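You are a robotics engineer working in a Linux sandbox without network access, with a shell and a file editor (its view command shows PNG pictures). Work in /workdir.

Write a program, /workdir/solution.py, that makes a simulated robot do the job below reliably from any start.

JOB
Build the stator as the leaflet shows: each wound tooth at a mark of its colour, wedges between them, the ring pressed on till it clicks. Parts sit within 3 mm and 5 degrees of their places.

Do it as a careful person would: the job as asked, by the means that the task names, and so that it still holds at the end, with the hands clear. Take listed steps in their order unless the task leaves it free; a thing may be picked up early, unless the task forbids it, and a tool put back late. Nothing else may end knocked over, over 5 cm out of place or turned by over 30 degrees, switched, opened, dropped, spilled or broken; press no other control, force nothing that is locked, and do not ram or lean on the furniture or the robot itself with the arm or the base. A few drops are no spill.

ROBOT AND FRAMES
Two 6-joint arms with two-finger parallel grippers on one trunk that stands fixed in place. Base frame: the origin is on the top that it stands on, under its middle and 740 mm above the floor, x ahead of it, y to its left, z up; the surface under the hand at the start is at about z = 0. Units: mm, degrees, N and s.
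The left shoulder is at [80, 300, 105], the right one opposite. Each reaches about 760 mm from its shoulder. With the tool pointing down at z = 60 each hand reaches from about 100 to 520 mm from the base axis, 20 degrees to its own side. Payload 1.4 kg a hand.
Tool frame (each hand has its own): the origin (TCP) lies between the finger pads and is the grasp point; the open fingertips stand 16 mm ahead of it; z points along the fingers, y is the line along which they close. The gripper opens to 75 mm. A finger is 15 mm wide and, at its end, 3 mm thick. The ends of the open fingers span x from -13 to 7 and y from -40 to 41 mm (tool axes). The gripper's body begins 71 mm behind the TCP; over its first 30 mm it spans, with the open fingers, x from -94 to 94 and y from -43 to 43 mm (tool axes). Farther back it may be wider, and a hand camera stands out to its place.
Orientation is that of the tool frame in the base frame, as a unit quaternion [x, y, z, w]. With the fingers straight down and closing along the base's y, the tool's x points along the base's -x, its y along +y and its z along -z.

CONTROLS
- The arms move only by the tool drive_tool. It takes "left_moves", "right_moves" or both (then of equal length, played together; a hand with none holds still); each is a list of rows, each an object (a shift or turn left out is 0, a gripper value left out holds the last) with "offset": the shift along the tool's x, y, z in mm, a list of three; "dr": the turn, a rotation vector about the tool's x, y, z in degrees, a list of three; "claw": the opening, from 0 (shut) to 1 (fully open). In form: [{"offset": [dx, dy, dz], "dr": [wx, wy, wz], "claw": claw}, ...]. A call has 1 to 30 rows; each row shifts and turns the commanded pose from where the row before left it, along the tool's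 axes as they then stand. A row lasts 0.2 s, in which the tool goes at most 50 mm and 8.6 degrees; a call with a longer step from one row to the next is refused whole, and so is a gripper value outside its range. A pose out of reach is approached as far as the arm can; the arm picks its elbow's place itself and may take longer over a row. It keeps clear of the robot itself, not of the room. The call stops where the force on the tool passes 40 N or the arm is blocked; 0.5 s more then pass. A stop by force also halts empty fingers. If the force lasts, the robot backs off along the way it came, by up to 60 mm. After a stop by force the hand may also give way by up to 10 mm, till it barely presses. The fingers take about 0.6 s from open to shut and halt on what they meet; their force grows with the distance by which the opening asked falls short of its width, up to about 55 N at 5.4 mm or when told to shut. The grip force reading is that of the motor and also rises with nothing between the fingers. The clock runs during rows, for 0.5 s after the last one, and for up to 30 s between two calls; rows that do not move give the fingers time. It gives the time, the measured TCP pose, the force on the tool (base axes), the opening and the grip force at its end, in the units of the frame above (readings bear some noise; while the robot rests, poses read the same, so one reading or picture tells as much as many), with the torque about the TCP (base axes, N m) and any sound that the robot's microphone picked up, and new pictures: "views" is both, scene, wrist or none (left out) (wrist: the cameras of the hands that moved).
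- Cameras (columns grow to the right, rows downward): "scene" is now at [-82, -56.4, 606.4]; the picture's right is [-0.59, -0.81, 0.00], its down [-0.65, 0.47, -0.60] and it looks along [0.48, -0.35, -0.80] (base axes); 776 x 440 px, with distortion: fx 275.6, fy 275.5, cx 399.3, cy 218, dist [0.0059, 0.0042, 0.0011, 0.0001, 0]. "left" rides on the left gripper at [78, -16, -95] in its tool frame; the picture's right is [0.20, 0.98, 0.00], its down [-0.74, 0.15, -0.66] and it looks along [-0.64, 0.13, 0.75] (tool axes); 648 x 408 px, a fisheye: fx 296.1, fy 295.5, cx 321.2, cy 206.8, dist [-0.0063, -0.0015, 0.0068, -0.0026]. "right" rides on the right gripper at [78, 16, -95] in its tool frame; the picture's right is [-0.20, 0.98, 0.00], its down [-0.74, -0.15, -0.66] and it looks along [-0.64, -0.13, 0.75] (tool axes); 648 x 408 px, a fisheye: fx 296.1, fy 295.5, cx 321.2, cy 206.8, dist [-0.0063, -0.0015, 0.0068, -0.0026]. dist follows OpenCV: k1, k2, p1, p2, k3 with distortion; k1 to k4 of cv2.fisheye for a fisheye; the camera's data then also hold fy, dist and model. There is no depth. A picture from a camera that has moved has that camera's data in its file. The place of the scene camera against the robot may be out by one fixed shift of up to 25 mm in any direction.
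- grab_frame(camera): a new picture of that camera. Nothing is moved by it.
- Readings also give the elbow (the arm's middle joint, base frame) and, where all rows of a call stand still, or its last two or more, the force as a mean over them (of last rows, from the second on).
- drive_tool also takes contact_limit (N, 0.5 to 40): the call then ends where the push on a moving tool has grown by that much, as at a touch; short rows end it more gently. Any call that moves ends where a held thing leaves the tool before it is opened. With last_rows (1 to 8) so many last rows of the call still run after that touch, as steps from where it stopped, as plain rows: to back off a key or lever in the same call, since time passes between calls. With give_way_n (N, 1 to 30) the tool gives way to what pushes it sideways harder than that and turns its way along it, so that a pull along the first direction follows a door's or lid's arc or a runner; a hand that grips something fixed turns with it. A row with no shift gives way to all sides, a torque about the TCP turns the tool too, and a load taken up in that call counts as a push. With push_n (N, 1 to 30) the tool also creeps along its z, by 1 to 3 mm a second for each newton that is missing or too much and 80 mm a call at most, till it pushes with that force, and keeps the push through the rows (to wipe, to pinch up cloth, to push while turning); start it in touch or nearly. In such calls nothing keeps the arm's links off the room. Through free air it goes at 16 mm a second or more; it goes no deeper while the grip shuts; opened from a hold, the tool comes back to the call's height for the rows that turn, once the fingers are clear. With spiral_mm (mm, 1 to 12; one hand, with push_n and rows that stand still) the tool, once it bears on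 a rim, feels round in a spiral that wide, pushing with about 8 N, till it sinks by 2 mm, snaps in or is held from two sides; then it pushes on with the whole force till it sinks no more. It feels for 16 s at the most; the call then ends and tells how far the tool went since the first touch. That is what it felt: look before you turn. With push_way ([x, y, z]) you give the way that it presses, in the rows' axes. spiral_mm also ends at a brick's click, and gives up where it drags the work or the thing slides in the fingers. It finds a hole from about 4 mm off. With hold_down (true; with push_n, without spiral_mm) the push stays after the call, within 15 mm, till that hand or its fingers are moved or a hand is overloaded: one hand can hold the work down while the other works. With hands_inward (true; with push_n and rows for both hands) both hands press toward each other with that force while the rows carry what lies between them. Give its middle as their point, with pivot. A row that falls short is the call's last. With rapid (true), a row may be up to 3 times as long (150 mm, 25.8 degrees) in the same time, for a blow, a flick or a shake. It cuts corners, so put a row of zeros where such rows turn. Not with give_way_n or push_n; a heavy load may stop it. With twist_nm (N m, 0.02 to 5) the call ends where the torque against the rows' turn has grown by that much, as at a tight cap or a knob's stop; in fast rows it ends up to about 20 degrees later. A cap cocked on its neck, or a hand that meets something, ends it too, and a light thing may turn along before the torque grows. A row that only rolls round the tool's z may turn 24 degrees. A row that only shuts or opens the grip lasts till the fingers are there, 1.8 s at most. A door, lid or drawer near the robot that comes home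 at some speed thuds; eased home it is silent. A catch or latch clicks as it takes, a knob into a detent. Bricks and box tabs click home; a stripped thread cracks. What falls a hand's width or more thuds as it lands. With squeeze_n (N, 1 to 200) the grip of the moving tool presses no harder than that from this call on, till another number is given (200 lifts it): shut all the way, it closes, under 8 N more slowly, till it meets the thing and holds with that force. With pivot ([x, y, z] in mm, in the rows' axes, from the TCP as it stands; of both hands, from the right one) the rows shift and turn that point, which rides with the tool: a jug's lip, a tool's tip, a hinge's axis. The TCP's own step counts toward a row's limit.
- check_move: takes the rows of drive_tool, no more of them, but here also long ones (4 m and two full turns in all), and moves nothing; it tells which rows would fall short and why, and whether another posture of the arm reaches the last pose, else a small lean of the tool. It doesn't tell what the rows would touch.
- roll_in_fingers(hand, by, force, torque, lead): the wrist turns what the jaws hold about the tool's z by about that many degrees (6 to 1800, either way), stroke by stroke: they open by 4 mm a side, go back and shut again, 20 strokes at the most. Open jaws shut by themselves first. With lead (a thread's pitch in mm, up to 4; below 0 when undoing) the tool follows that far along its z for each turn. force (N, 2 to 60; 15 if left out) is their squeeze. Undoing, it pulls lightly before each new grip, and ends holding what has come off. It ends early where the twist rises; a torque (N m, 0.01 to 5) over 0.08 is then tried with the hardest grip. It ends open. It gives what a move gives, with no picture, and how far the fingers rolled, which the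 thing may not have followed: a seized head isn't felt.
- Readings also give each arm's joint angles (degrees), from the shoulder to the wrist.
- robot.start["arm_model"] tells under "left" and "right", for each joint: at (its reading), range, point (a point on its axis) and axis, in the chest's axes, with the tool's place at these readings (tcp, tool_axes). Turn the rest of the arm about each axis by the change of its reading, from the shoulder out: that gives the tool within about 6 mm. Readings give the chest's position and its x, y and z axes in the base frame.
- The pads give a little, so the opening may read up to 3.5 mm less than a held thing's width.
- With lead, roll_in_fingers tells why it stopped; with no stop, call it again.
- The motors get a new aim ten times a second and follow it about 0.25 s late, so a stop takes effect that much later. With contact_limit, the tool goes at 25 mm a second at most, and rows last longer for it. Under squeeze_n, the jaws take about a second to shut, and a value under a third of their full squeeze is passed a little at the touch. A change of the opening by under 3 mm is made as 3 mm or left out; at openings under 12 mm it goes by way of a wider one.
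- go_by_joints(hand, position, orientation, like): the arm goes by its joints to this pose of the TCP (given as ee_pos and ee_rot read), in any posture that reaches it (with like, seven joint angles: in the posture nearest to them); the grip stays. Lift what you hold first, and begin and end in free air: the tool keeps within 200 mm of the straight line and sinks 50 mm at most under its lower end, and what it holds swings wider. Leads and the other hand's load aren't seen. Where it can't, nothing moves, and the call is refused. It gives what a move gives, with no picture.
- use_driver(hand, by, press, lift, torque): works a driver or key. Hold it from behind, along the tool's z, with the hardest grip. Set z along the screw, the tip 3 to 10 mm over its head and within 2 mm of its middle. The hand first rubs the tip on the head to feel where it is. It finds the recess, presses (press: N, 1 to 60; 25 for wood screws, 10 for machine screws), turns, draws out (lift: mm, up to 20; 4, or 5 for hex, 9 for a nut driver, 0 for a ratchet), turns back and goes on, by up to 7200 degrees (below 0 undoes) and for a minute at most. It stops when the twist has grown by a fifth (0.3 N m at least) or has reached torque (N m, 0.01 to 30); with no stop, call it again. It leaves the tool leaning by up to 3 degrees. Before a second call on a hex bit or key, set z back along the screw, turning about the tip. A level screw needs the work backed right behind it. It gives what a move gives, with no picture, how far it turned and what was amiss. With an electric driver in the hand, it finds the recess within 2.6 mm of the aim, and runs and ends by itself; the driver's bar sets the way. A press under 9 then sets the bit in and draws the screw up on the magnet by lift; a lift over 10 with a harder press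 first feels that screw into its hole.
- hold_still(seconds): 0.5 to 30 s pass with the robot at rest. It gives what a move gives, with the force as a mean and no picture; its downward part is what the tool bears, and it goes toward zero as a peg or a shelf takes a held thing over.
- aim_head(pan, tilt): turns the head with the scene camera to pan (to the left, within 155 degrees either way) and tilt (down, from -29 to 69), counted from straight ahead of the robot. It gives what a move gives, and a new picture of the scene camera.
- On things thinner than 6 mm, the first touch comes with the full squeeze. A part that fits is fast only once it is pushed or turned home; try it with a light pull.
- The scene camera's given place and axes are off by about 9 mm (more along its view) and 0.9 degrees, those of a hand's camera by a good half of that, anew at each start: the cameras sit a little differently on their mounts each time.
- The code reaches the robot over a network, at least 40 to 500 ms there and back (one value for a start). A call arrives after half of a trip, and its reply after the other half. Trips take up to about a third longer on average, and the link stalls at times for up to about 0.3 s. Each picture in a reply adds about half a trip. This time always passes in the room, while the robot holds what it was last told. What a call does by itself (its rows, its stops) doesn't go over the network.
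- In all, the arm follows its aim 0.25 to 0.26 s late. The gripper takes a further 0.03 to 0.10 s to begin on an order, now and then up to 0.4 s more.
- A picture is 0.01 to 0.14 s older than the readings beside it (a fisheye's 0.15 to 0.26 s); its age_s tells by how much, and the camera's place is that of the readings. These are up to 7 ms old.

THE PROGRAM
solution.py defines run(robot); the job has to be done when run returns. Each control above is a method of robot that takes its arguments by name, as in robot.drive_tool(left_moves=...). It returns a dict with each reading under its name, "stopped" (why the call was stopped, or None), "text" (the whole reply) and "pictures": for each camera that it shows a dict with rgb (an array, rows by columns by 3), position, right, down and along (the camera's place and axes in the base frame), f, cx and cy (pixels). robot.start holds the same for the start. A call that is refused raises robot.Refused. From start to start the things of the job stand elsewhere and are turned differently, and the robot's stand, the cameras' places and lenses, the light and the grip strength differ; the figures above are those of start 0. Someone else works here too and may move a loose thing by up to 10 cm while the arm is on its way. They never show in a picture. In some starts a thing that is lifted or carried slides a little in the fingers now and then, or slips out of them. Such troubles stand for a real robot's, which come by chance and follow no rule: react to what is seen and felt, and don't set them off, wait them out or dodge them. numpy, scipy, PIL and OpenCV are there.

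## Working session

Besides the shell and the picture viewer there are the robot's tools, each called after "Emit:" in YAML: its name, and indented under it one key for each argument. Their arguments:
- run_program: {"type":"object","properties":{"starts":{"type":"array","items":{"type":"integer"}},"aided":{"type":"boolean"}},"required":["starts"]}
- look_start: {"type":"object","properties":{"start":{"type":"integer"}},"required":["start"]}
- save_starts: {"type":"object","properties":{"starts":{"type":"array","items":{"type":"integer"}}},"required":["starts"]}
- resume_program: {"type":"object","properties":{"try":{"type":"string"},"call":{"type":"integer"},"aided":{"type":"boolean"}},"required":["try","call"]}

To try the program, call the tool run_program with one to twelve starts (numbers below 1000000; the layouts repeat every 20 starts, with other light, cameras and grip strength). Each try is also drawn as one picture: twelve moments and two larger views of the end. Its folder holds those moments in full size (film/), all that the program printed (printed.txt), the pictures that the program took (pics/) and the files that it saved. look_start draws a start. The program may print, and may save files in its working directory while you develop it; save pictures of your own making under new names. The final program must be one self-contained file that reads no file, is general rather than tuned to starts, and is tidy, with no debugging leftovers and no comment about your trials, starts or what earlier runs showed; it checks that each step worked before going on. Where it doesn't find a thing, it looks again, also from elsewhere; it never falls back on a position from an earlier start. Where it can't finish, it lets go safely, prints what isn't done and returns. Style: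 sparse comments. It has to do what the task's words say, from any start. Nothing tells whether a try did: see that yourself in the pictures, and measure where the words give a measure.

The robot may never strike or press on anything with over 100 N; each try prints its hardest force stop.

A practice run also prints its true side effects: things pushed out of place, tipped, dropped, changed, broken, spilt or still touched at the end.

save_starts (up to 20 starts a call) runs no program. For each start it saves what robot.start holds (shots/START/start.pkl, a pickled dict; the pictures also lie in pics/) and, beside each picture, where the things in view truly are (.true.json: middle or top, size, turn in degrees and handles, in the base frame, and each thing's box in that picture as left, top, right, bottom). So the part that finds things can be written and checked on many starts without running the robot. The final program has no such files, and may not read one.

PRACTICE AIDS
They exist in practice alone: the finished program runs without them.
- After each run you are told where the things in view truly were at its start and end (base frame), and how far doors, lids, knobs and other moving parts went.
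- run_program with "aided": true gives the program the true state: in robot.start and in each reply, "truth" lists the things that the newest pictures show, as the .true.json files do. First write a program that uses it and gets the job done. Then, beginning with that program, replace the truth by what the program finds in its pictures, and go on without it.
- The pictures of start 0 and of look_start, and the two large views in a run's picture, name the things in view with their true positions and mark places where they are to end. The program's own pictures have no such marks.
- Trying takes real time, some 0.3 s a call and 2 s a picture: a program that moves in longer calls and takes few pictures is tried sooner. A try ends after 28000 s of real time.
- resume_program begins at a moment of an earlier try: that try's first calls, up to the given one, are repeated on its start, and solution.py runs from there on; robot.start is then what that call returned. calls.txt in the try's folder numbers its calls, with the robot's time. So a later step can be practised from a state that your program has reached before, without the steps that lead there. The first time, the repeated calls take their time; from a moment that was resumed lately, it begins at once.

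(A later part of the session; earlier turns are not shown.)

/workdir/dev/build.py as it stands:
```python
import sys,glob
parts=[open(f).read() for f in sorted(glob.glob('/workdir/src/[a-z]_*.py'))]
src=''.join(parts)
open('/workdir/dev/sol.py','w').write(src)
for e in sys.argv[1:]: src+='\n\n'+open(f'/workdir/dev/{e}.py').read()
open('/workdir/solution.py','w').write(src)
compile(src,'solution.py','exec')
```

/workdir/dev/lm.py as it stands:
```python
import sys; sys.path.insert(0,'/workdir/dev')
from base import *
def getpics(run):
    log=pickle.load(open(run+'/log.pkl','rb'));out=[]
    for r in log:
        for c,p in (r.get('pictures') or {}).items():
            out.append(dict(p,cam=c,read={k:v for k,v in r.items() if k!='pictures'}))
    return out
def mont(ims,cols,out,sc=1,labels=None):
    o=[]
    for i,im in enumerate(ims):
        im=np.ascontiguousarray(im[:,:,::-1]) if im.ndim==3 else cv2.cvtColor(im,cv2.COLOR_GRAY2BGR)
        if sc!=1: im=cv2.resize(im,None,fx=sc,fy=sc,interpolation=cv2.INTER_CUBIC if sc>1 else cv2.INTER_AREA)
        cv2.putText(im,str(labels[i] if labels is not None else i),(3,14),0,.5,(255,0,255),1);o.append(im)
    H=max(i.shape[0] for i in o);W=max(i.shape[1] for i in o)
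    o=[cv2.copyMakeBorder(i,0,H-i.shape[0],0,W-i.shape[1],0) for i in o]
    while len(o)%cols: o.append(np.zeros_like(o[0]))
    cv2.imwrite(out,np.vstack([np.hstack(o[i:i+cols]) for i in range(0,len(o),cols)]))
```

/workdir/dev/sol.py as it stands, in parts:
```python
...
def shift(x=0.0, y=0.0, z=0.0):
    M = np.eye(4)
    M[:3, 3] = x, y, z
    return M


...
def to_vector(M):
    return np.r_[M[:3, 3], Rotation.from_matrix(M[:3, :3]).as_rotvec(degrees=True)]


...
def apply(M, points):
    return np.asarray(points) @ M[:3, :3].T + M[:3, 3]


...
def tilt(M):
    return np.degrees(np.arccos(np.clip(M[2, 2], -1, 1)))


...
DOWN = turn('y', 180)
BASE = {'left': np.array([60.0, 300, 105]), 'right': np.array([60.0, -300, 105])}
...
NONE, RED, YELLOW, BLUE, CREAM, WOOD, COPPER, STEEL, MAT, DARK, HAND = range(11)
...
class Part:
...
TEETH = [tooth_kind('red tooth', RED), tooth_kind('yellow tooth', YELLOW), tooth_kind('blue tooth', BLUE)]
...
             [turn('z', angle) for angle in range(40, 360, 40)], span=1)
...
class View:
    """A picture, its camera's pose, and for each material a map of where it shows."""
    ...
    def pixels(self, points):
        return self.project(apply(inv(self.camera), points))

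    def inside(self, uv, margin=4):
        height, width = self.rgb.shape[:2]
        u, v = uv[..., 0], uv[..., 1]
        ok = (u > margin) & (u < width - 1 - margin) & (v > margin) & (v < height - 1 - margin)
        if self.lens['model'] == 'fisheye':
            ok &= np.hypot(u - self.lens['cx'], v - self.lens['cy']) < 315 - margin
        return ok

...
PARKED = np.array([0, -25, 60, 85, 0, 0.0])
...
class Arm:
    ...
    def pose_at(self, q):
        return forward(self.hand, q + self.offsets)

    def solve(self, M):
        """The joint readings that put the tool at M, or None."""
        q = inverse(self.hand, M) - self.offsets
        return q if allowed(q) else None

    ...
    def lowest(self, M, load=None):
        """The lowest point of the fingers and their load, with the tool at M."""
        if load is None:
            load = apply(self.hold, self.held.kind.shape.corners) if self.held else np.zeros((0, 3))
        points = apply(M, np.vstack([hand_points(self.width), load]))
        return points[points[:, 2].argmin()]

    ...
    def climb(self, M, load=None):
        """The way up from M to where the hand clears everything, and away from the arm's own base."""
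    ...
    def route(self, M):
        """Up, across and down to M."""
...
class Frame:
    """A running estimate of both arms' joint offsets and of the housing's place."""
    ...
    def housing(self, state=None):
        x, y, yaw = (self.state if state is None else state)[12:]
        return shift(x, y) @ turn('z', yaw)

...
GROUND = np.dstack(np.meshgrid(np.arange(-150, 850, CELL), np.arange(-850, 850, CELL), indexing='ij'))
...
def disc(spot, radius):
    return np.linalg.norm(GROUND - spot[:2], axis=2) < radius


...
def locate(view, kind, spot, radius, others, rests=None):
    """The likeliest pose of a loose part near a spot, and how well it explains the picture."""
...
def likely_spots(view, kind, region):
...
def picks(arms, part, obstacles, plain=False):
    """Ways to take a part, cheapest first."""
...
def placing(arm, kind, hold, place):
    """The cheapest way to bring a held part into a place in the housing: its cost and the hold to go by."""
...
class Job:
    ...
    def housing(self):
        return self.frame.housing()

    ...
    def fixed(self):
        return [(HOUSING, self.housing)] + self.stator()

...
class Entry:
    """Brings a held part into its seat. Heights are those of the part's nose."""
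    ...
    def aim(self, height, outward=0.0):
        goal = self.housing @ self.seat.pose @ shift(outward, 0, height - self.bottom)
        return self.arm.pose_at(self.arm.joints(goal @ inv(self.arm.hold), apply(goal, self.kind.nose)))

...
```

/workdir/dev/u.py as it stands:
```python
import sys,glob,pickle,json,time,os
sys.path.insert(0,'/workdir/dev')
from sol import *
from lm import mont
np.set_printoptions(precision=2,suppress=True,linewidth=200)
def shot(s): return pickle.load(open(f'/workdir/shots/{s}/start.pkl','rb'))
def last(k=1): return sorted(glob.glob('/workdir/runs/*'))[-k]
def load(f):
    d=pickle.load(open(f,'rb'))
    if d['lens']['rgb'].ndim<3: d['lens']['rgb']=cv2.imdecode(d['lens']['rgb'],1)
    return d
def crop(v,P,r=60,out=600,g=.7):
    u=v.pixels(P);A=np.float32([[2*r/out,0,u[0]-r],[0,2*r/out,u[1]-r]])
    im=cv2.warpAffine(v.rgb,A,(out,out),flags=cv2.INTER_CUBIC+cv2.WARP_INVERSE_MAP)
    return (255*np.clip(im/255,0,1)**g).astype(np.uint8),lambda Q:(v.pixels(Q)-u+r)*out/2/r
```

View /workdir/a.png

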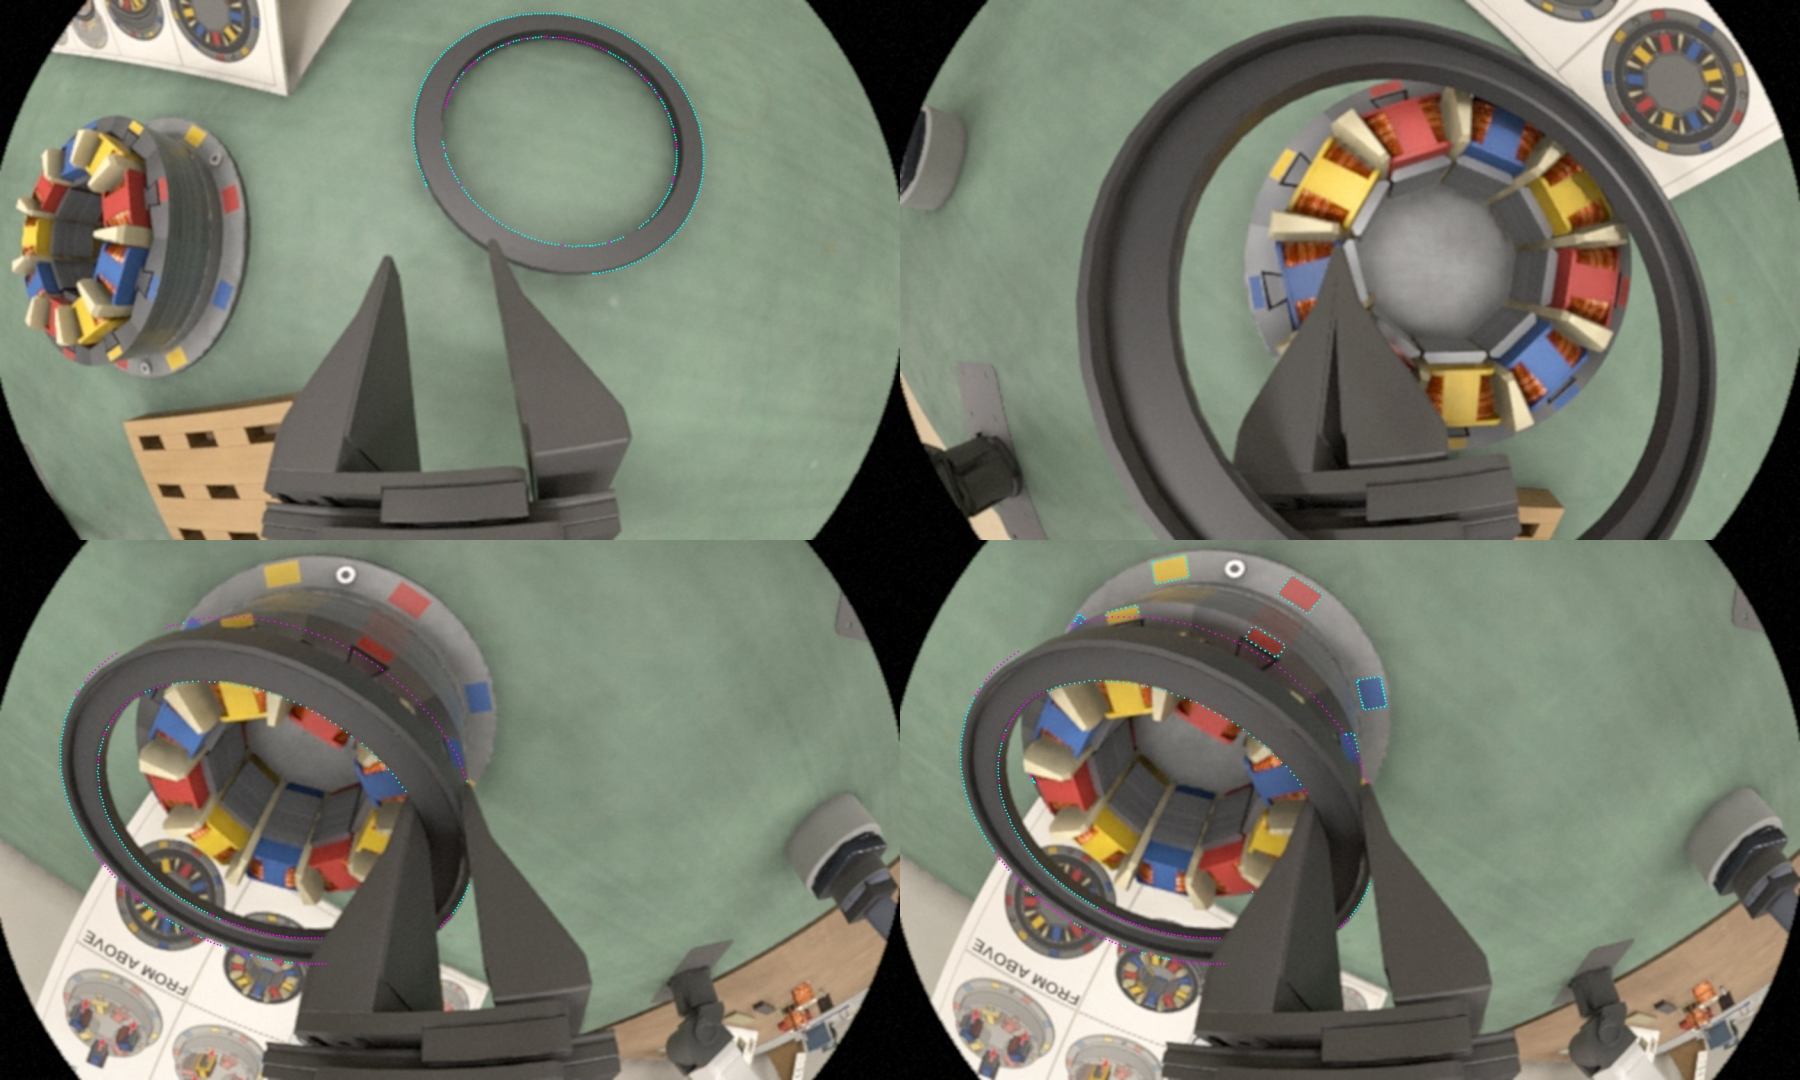

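```bash
cd /workdir; export OMP_NUM_THREADS=1; python dev/build.py dbg; cat > dev/fake.py <<'E'
from u import *
class FA(Arm):
    def __init__(s,h): s.hand=h;s.base=BASE[h];s.offsets=np.zeros(6);s.lag=np.zeros(6);s.held=s.hold=None;s.width=40;s.aloft=s.parked=True;s.q=PARKED.copy()
    def possible(s,path): return True
def fakejob(path):
    K=TEETH+[WEDGES,RINGS];d=pickle.load(open(path,'rb'))
    import sol;A=sol.Arm;sol.Arm=lambda r,h:FA(h);job=Job(None);sol.Arm=A
    job.frame=Frame(job.arms,np.eye(4));job.frame.state=d['state'];job.known=list(job.arms)
    for k,a in enumerate(job.arms): a.offsets=d['state'][6*k:6*k+6]
    job.rack,job.pockets,job.heading=d['rack'],d['pockets'],d['heading']
    job.free,job.mat=[np.unpackbits(d[k])[:GROUND[...,0].size].reshape(GROUND.shape[:2])>0 for k in('free','mat')]
    job.loose=[Part(K[k],M,p) for k,M,p in d['loose']]
    for st,f in zip(job.steps,d['filled']):
        for s,x in zip(st,f): s.filled=x
    job.use=lambda arm:arm
    return job
E
sed -i 's/^from sol import \*/import sol\nsol.note=lambda *a:None\nfrom sol import */' dev/u.py
cat > dev/t.py <<'E'
from fake import *
job=fakejob('runs/032_start54/state_433.pkl');part=job.loose[0];part.pose=shift(728,-257)
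seat=job.steps[-1][0]
pick=[p for p in picks(job.arms,part,[]) if abs(p.arm.solve(p.tool)[5]+105)<8 and tilt(p.tool@DOWN)>38][0];arm=pick.arm
arm.aloft=False;arm.held=part;arm.hold=pick.hold;arm.width=16;arm.q=arm.solve(pick.tool);print(arm.q);arm.q=arm.climb(arm.pose)[-1]
arm.hold=placing(arm,RINGS,arm.hold,job.housing@seat.pose)[1];E=Entry(job,arm,seat);P=[arm.q]+arm.route(E.aim(E.top));print(np.round(P))
print([round(arm.lowest(arm.pose_at(a+(b-a)*t))[2]) for a,b in zip(P,P[1:]) for t in np.linspace(0,1,8)])
job=fakejob('runs/032_start50/state_188.pkl')
for f in sorted(glob.glob('runs/032_start50/v01[5-9]_search.pkl')):
    d=load(f);v=View(d['lens'],d['camera']);reg=disc(v.camera[:2,3],450)&job.mat&~disc(job.housing[:2,3],95)
    print(f[-15:],v.inside(v.pixels(np.array([462,358,50.]))),job.mat[disc(np.array([462,358.]),5)].all(),[s.round() for s in itertools.islice(likely_spots(v,TEETH[2],reg),8)],locate(v,TEETH[2],np.array([462,358.]),30,job.fixed())[0])
E
python dev/t.py
```

```text
Traceback (most recent call last):
  File "/workdir/dev/t.py", line 4, in <module>
    pick=[p for p in picks(job.arms,part,[]) if abs(p.arm.solve(p.tool)[5]+105)<8 and tilt(p.tool@DOWN)>38][0];arm=pick.arm
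         ~~~~~~~~~~~~~~~~~~~~~~~~~~~~~~~~~~~~~~~~~~~~~~~~~~~~~~~~~~~~~~~~~~~~~~~~~~~~~~~~~~~~~~~~~~~~~~~~~~^^^
IndexError: list index out of range
```

```bash
cd /workdir; export OMP_NUM_THREADS=1; sed -i 's/^pick=\[p for.*/print([(round(p.cost),round(tilt(p.tool@DOWN)),p.arm.solve(p.tool).round()) for p in picks(job.arms,part,[])[:6]]);pick=picks(job.arms,part,[])[0];arm=pick.arm/' dev/t.py; python dev/t.py
```

```text
[(15, 31, array([  -3.,   60.,   51.,   51.,   25., -108.])), (16, 22, array([  -0.,   64.,   38.,   63.,   15., -108.])), (19, 31, array([ 14.,  67.,  36.,  63., -28., 109.])), (20, 18, array([   3.,   61.,   41.,   61.,    3., -109.])), (21, 33, array([ 5., 60., 43., 51., 19., 62.])), (22, 18, array([  8.,  64.,  36.,  64.,  -6., 110.]))]
[  -2.6    59.75   50.97   50.78   24.73 -108.09]
[[  -3.   58.   33.   68.   25. -108.]
 [   5.   10.  107.   65.   30.  -84.]]
[97, 103, 106, 108, 108, 105, 100, 93]
v015_search.pkl True True [array([462., 365.]), array([390., 386.]), array([279., 200.]), array([429., 323.]), array([642., 143.]), array([606., 107.]), array([444., 179.]), array([651., 254.])] 0.2510796961572185
v016_search.pkl True True [array([381., 386.]), array([462., 518.]), array([336., 401.]), array([255., 251.]), array([399., 524.]), array([393., 230.])] 0.10998545934903775
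v017_search.pkl True True [array([459., 362.]), array([468., 527.]), array([381., 383.]), array([288., 209.])] 0.2422932978143921
v018_search.pkl True True [array([384., 383.]), array([465., 518.]), array([468., 350.]), array([276., 239.]), array([417., 218.]), array([342., 401.])] 0.2565180579733967
v019_search.pkl True True [array([315.,  44.]), array([264., 179.]), array([447., 173.])] -1
```

```bash
cd /workdir; export OMP_NUM_THREADS=1; cat > dev/t.py <<'E'
from fake import *
job=fakejob('runs/032_start50/state_188.pkl');ims=[]
for f in sorted(glob.glob('runs/032_start50/v01[578]_search.pkl')):
    d=load(f);v=View(d['lens'],d['camera']);P=np.array([462,358,34.]);w,M=locate(v,TEETH[2],P[:2],30,job.fixed())
    im,pr=crop(v,P,50,500);im=im.copy()
    for u in pr(apply(M,TEETH[2].shape.points[::3])): cv2.circle(im,tuple(np.int32(u)),1,(255,0,255),-1)
    v2=View(d['lens'],d['camera']);v2.rgb=255*np.dstack([v.maps[COPPER],v.maps[MAT],v.maps[BLUE]])
    ims+=[np.vstack([im,crop(v2,P,50,500)[0]])];print(w,to_vector(M),np.linalg.norm(v.camera[:3,3]-P))
cv2.imwrite('a.png',np.hstack(ims)[:,:,::-1])
E
python dev/t.py
```

```text
0.2510796961572185 [463.89 360.55   0.68   0.6   -0.67  35.78] 477.8487987038863
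0.2422932978143921 [460.99 360.38  -0.13  -0.67  -0.18  34.25] 392.5181279976615
0.2565180579733967 [459.57 363.    -0.04   0.82  -0.43  34.66] 438.0298542265622
```

View /workdir/a.png

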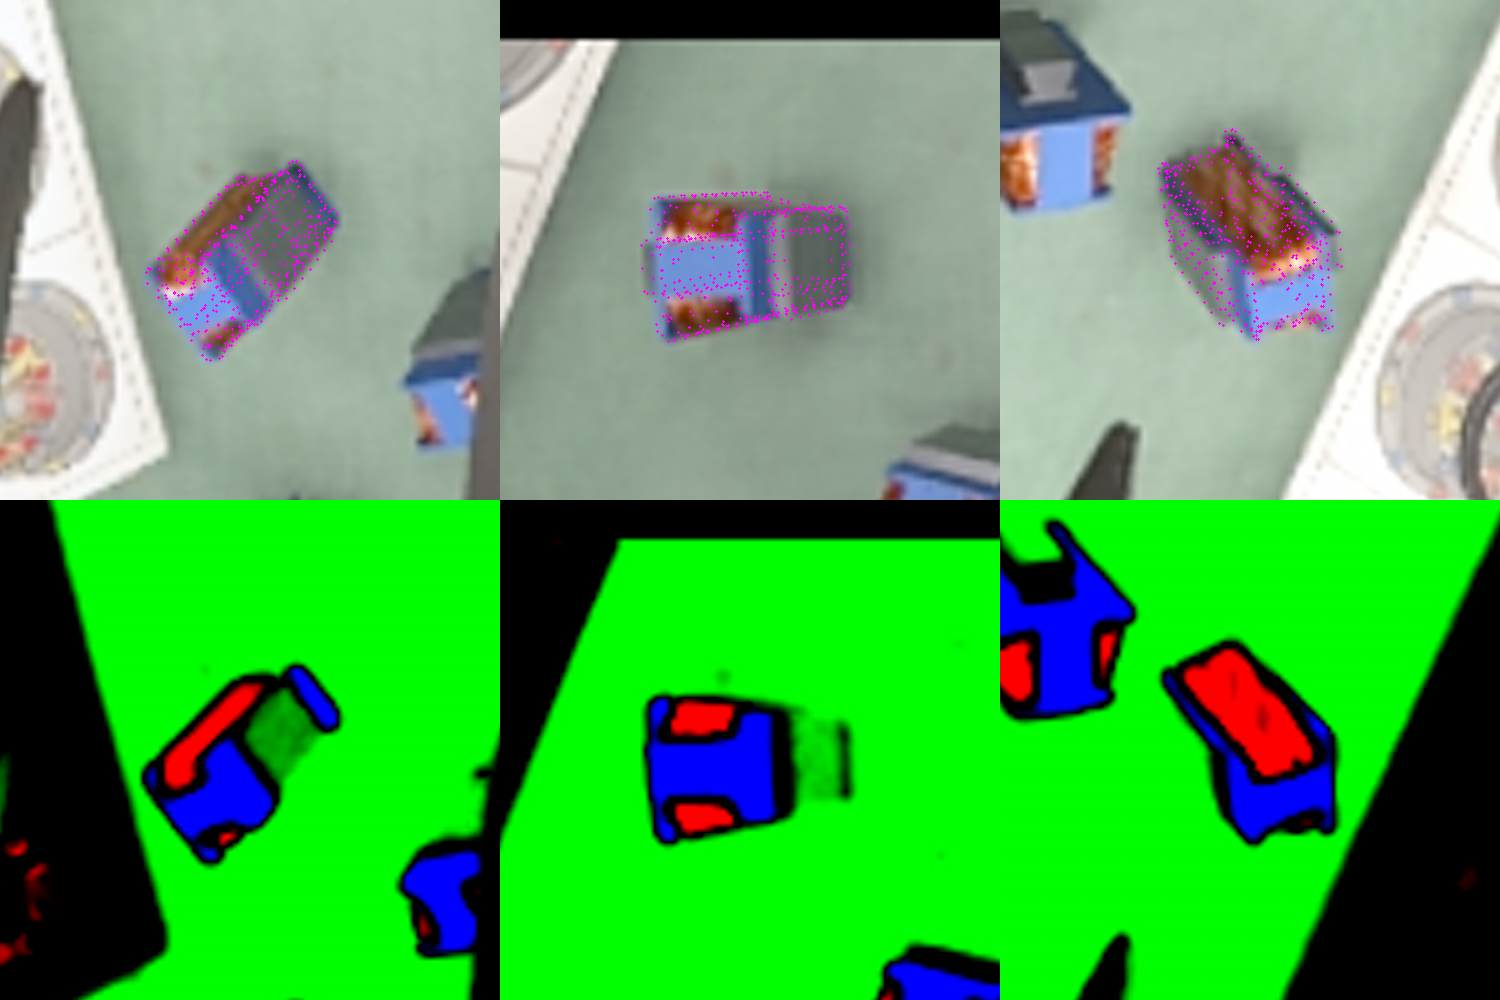

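```bash
cd /workdir; wc -l src/*; cat src/a_geom.py src/b_shapes.py
```

```text
  117 src/a_geom.py
  161 src/b_shapes.py
  168 src/c_vision.py
  284 src/d_arm.py
  135 src/e_find.py
  110 src/f_plan.py
  566 src/g_job.py
 1541 total
"""Builds the stator: nine wound teeth, nine wedges between them, and the ring on top.

Units are mm, degrees and N. Poses are 4x4 matrices.
"""
import heapq
import itertools

import cv2
import numpy as np
from scipy.optimize import linear_sum_assignment
from scipy.spatial import ConvexHull, distance_matrix
from scipy.spatial.transform import Rotation


class Trouble(Exception):
    """A step did not work."""


# ---------------------------------------------------------------- poses

def shift(x=0.0, y=0.0, z=0.0):
    M = np.eye(4)
    M[:3, 3] = x, y, z
    return M


def turn(axis, angle):
    i, j = {'x': (1, 2), 'y': (2, 0), 'z': (0, 1)}[axis]
    M = np.eye(4)
    M[i, i] = M[j, j] = np.cos(np.radians(angle))
    M[j, i] = np.sin(np.radians(angle))
    M[i, j] = -M[j, i]
    return M


def inv(M):
    N = np.eye(4)
    N[:3, :3] = M[:3, :3].T
    N[:3, 3] = -M[:3, 3] @ M[:3, :3]
    return N


def to_vector(M):
    return np.r_[M[:3, 3], Rotation.from_matrix(M[:3, :3]).as_rotvec(degrees=True)]


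def from_vector(v):
    M = shift(*v[:3])
    M[:3, :3] = Rotation.from_rotvec(v[3:], degrees=True).as_matrix()
    return M


def apply(M, points):
    return np.asarray(points) @ M[:3, :3].T + M[:3, 3]


def unit(v):
    return v / (np.linalg.norm(v, axis=-1, keepdims=True) + 1e-12)


def bearing(v):
    return np.degrees(np.arctan2(v[1], v[0]))


def tilt(M):
    return np.degrees(np.arccos(np.clip(M[2, 2], -1, 1)))


def apart(A, B):
    return np.linalg.norm(A[:2, 3] - B[:2, 3])


def twist(A, B):
    return np.degrees(np.arccos(np.clip((np.sum(A[:3, :3] * B[:3, :3]) - 1) / 2, -1, 1)))


# ---------------------------------------------------------------- kinematics
# Joints: yaw, shoulder, elbow, pitch, side, roll.

DOWN = turn('y', 180)
BASE = {'left': np.array([60.0, 300, 105]), 'right': np.array([60.0, -300, 105])}
LOWEST = np.array([-145, -85, 32, -85, -85, -116.0])
HIGHEST = np.array([145, 115, 170, 86.8, 85, 116.0])
WRIST_TO_TOOL = shift(-44.05, 0, -166.3) @ DOWN


def links(hand, q):
    """The poses of forearm, wrist and tool."""
    forearm = shift(*BASE[hand]) @ turn('z', q[0]) @ shift(20) @ turn('y', q[1]) @ shift(z=264) @ turn('y', q[2] - 90)
    wrist = forearm @ shift(245, 0, 60) @ turn('y', q[3] - 90) @ shift(z=-74)
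    return forearm, wrist, wrist @ turn('x', q[4]) @ turn('z', q[5]) @ WRIST_TO_TOOL


def forward(hand, q):
    return links(hand, q)[-1]


def bulk(hand, q):
    """The middles of balls, 50 mm in radius, that cover the arm from the elbow on."""
    middles = ([(0, 0, 0), (50, 0, 50), (115, 0, 60), (180, 0, 60), (245, 0, 60)], [(0, 0, 0), (45, 0, 0), (90, 0, 0)],
               [(-44, 0, -130), (-60, 0, -86), (0, 0, -86), (70, 0, -100)])
    return np.vstack([apply(M, points) for M, points in zip(links(hand, q), middles)])


def inverse(hand, M):
    W = M @ inv(WRIST_TO_TOOL)
    c = W[:3, 3] - BASE[hand]
    yaw = bearing(c)
    N = turn('z', -yaw) @ W
    pitch = np.arctan2(N[0, 2], N[2, 2])
    r, z = np.hypot(c[0], c[1]) + 74 * np.sin(pitch) - 20, c[2] + 74 * np.cos(pitch)
    upper, fore = 264, np.hypot(245, 60)
    span = np.clip(np.hypot(r, z), 20, upper + fore - 0.01)
    shoulder = 90 - bearing((r, z)) - np.degrees(np.arccos((upper ** 2 + span ** 2 - fore ** 2) / (2 * upper * span)))
    elbow = 180 + bearing((245, 60)) - np.degrees(np.arccos((upper ** 2 + fore ** 2 - span ** 2) / (2 * upper * fore)))
    return np.array([yaw, shoulder, elbow, np.degrees(pitch) + 180 - shoulder - elbow,
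                     -np.degrees(np.arcsin(np.clip(N[1, 2], -1, 1))), bearing((N[1, 1], N[1, 0]))])


# ---------------------------------------------------------------- shapes

NONE, RED, YELLOW, BLUE, CREAM, WOOD, COPPER, STEEL, MAT, DARK, HAND = range(11)
COLOURS = (RED, YELLOW, BLUE)


class Shape:
    """Convex solids, each of one material. The outlines of the key materials are sought in pictures."""

    def __init__(self, solids, keys=()):
        self.keys, self.first, planes, points, tangents = keys, [], [], [], []
        for corners, _ in solids:
            hull = ConvexHull(corners)
            self.first.append(len(planes))
            planes += list(np.unique(hull.equations.round(4), axis=0))
            for i, neighbours in enumerate(hull.neighbors):
                for k, j in enumerate(neighbours):
                    if j > i and hull.equations[i, :3] @ hull.equations[j, :3] < 0.9995:
                        a, b = corners[np.delete(hull.simplices[i], k)]
                        n = int(np.linalg.norm(b - a) / 2 + 0.6)
                        points += [a + (b - a) * (t + 0.5) / n for t in range(n)]
                        tangents += [unit(b - a)] * n
        self.planes, self.points, self.tangents = np.float32(planes), np.array(points), np.array(tangents)
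        self.materials = np.array([material for _, material in solids])
        self.corners = np.vstack([corners for corners, _ in solids])
        self.middle = (self.corners.min(0) + self.corners.max(0)) / 2
        self.radius = np.linalg.norm(self.corners - self.middle, axis=1).max()

    def distance(self, points):
        """Roughly how far the nearest of the points lies outside."""
        points = points[np.linalg.norm(points - self.middle, axis=1) < self.radius + 15]
        if not len(points):
            return 15
        return np.maximum.reduceat(points @ self.planes[:, :3].T + self.planes[:, 3], self.first, 1).min()


def cast(rays, bodies):
    """Depth and material of what each ray from the origin meets first."""
    depth, material = np.full(len(rays), np.inf), np.full(len(rays), NONE)
    for shape, M in bodies:
        c = apply(M, shape.middle)
        i = np.flatnonzero(c @ c - np.maximum(rays @ c, 0) ** 2 < shape.radius ** 2)
        if not len(i):
            continue
        slope = np.float32(rays[i] @ M[:3, :3]) @ shape.planes[:, :3].T
        slope[slope == 0] = 1e-9
        t = -(shape.planes[:, :3] @ np.float32(inv(M)[:3, 3]) + shape.planes[:, 3]) / slope
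        enter = np.maximum.reduceat(np.where(slope < 0, t, 0), shape.first, 1)
        enter[enter >= np.minimum.reduceat(np.where(slope > 0, t, np.inf), shape.first, 1)] = np.inf
        nearer = enter.min(1) < depth[i]
        depth[i[nearer]], material[i[nearer]] = enter.min(1)[nearer], shape.materials[enter.argmin(1)[nearer]]
    return depth, material


def box(*spans):
    return np.array(list(itertools.product(*spans)), float)


def taper(xs, halves, zs):
    return np.vstack([box([x], (-w, w), zs) for x, w in zip(xs, halves)])


def rounded(x, half, zs, ry, rz):
    arc = np.linspace(0, np.pi / 2, 4)
    return np.array([[x, side * (half + ry * (np.cos(t) - 1)), z + up * rz * (np.sin(t) - 1)]
                     for side in (-1, 1) for z, up in zip(zs, (-1, 1)) for t in arc])


def arc(radius, angles, zs):
    return np.array([[radius * np.cos(a), radius * np.sin(a), z] for a in np.radians(angles) for z in zs])


def tooth_shape(colour):
    """Origin in the middle of the foot, the dovetail toward +x."""
    def flange(xs, half):
        return np.vstack([rounded(x, half, (0, 68), 3.8, 3.8) for x in xs])
    winding = np.vstack([rounded(-12.6, 12.7, (0.6, 67.4), 5.7, 9), rounded(7.5, 17.6, (0.6, 67.4), 10.6, 9)])
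    steel = (13.4, 54.6)
    return Shape([(flange((-14.5, -12.6), 13.35), colour), (flange((7.5, 9.5), 18.2), colour),
                  (box((-12.6, 7.5), (-7, 7), (0, 68)), colour), (winding, COPPER),
                  (taper((-18.3, -14.5), (13.9, 8.1), steel), STEEL), (box((9.5, 10.9), (-6.8, 6.8), steel), STEEL),
                  (taper((10.9, 19.5), (3.8, 7), steel), STEEL)], (colour,))


def housing_shape():
    """Origin on the table, a red slot toward +x."""
    solids = [(arc(102.4, range(0, 360, 5), (0, 8.8)), STEEL)]
    for k in range(9):
        wall = np.vstack([arc(85.4, range(-20, 21, 5), (8.8, RIM)), box([69.4], (-25.3, 25.3), (8.8, RIM))])
        for corners, material in ((wall, STEEL), (box((79, 85), (-7, 7), (RIM - 0.1, RIM + 0.1)), COLOURS[k % 3]),
                                  (box((88.1, 100.3), (-9, 9), (8.7, 8.9)), COLOURS[k % 3])):
            solids.append((apply(turn('z', 40 * k), corners), material))
    return Shape(solids, COLOURS)


def fingers_shape(opening, material=HAND):
    levels = [((-8.5, 3.6), (-0.07, 2.8), 16), ((-31.8, 3.5), (0.7, 7.7), -10.8), ((-63.1, 3.7), (3.07, 21.7), -45)]
    solids = []
    for side in (-1, 1):
        cuts = [box(xs, [side * (opening / 2 + y) for y in ys], [z]) for xs, ys, z in levels]
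        solids += [(np.vstack(pair), material) for pair in zip(cuts, cuts[1:])]
    return Shape(solids, (material,))


RIM = 62.4
HOUSING = housing_shape()
# Origin in the middle of the foot, the thick edge toward +x.
WEDGE = Shape([(np.vstack([taper((-12.3, 12.3), (2.2, 5.1), (4.1, 73.9)), taper((-10.4, 10.5), (1.5, 3.9), (0, 78))]), CREAM)],
              (CREAM,))
RACK = Shape([(box((-78, 78), (-58, 58), (0, 27.7)), WOOD)], (WOOD,))
POCKETS = [shift(52 * i, 40 * j, 6) for i in (-1, 0, 1) for j in (-1, 0, 1)]
RING = Shape([(np.vstack([arc(r, (a, a + 9), zs) for r in radii]), DARK)
              for radii, zs in (((73.3, 89.4), (7.5, 15)), ((86, 89.4), (0, 7.5))) for a in range(0, 360, 9)], (DARK,))


class Kind:
    """A sort of part.

    grips: frame (y along the closing line, z toward the part's top), width, cost, whether it can seat the part
    rests: the ways it can rest on the table; twins: the turns that leave it the same
    nose: the point that enters its seat first; mouth: the height at which it does
    """

    def __init__(self, name, shape, grips, rests, twins=(), span=360, sight=0, nose=(0, 0, 0), mouth=RIM):
        self.name, self.shape, self.grips, self.rests, self.twins = name, shape, grips, rests, [np.eye(4), *twins]
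        self.span, self.sight, self.nose, self.mouth = span, sight, np.array(nose, float), mouth
        self.crown = np.array([3, 0, shape.corners[:, 2].max()])


class Part:
    def __init__(self, kind, pose, pocket=None):
        self.kind, self.pose, self.pocket = kind, pose, pocket

    @property
    def middle(self):
        return apply(self.pose, self.kind.shape.middle)

    def overlaps(self, other):
        """Whether two findings are likely of one part."""
        return np.linalg.norm(self.middle - other.middle) < (40 if self.kind is other.kind else 26)


def lying(shape, angle):
    M = turn('y', 90) @ turn('z', -angle) @ shift(*-shape.middle)
    return shift(z=-apply(M, shape.corners)[:, 2].min()) @ M


def tooth_kind(name, colour):
    shape = tooth_shape(colour)
    grips = [(shift(0.6, 0, 41) @ turn('z', 90), 38, 0, True), (shift(2, 0, 44), 35, 6, False)]
    rests = [np.eye(4)] + [lying(shape, angle) for angle in (99, 180, 42, 0)]
    return Kind(name, shape, grips, rests, [shift(z=68) @ turn('x', 180)], sight=50, nose=(15, 0, 13.4))


TEETH = [tooth_kind('red tooth', RED), tooth_kind('yellow tooth', YELLOW), tooth_kind('blue tooth', BLUE)]
WEDGES = Kind('wedge', WEDGE, [(shift(0, 0, 60) @ turn('z', 90), 24.6, 0, True), (shift(0, 0, 60), 8, 3, True)],
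              [lying(WEDGE, 97), np.eye(4), lying(WEDGE, 0)], [shift(z=78) @ turn('x', 180)], sight=6, mouth=76)
RINGS = Kind('ring', RING, [(shift(81.3, 0, 10.5) @ turn('z', 90), 16, 0, True)], [np.eye(4)],
             [turn('z', angle) for angle in range(40, 360, 40)], span=1)
```

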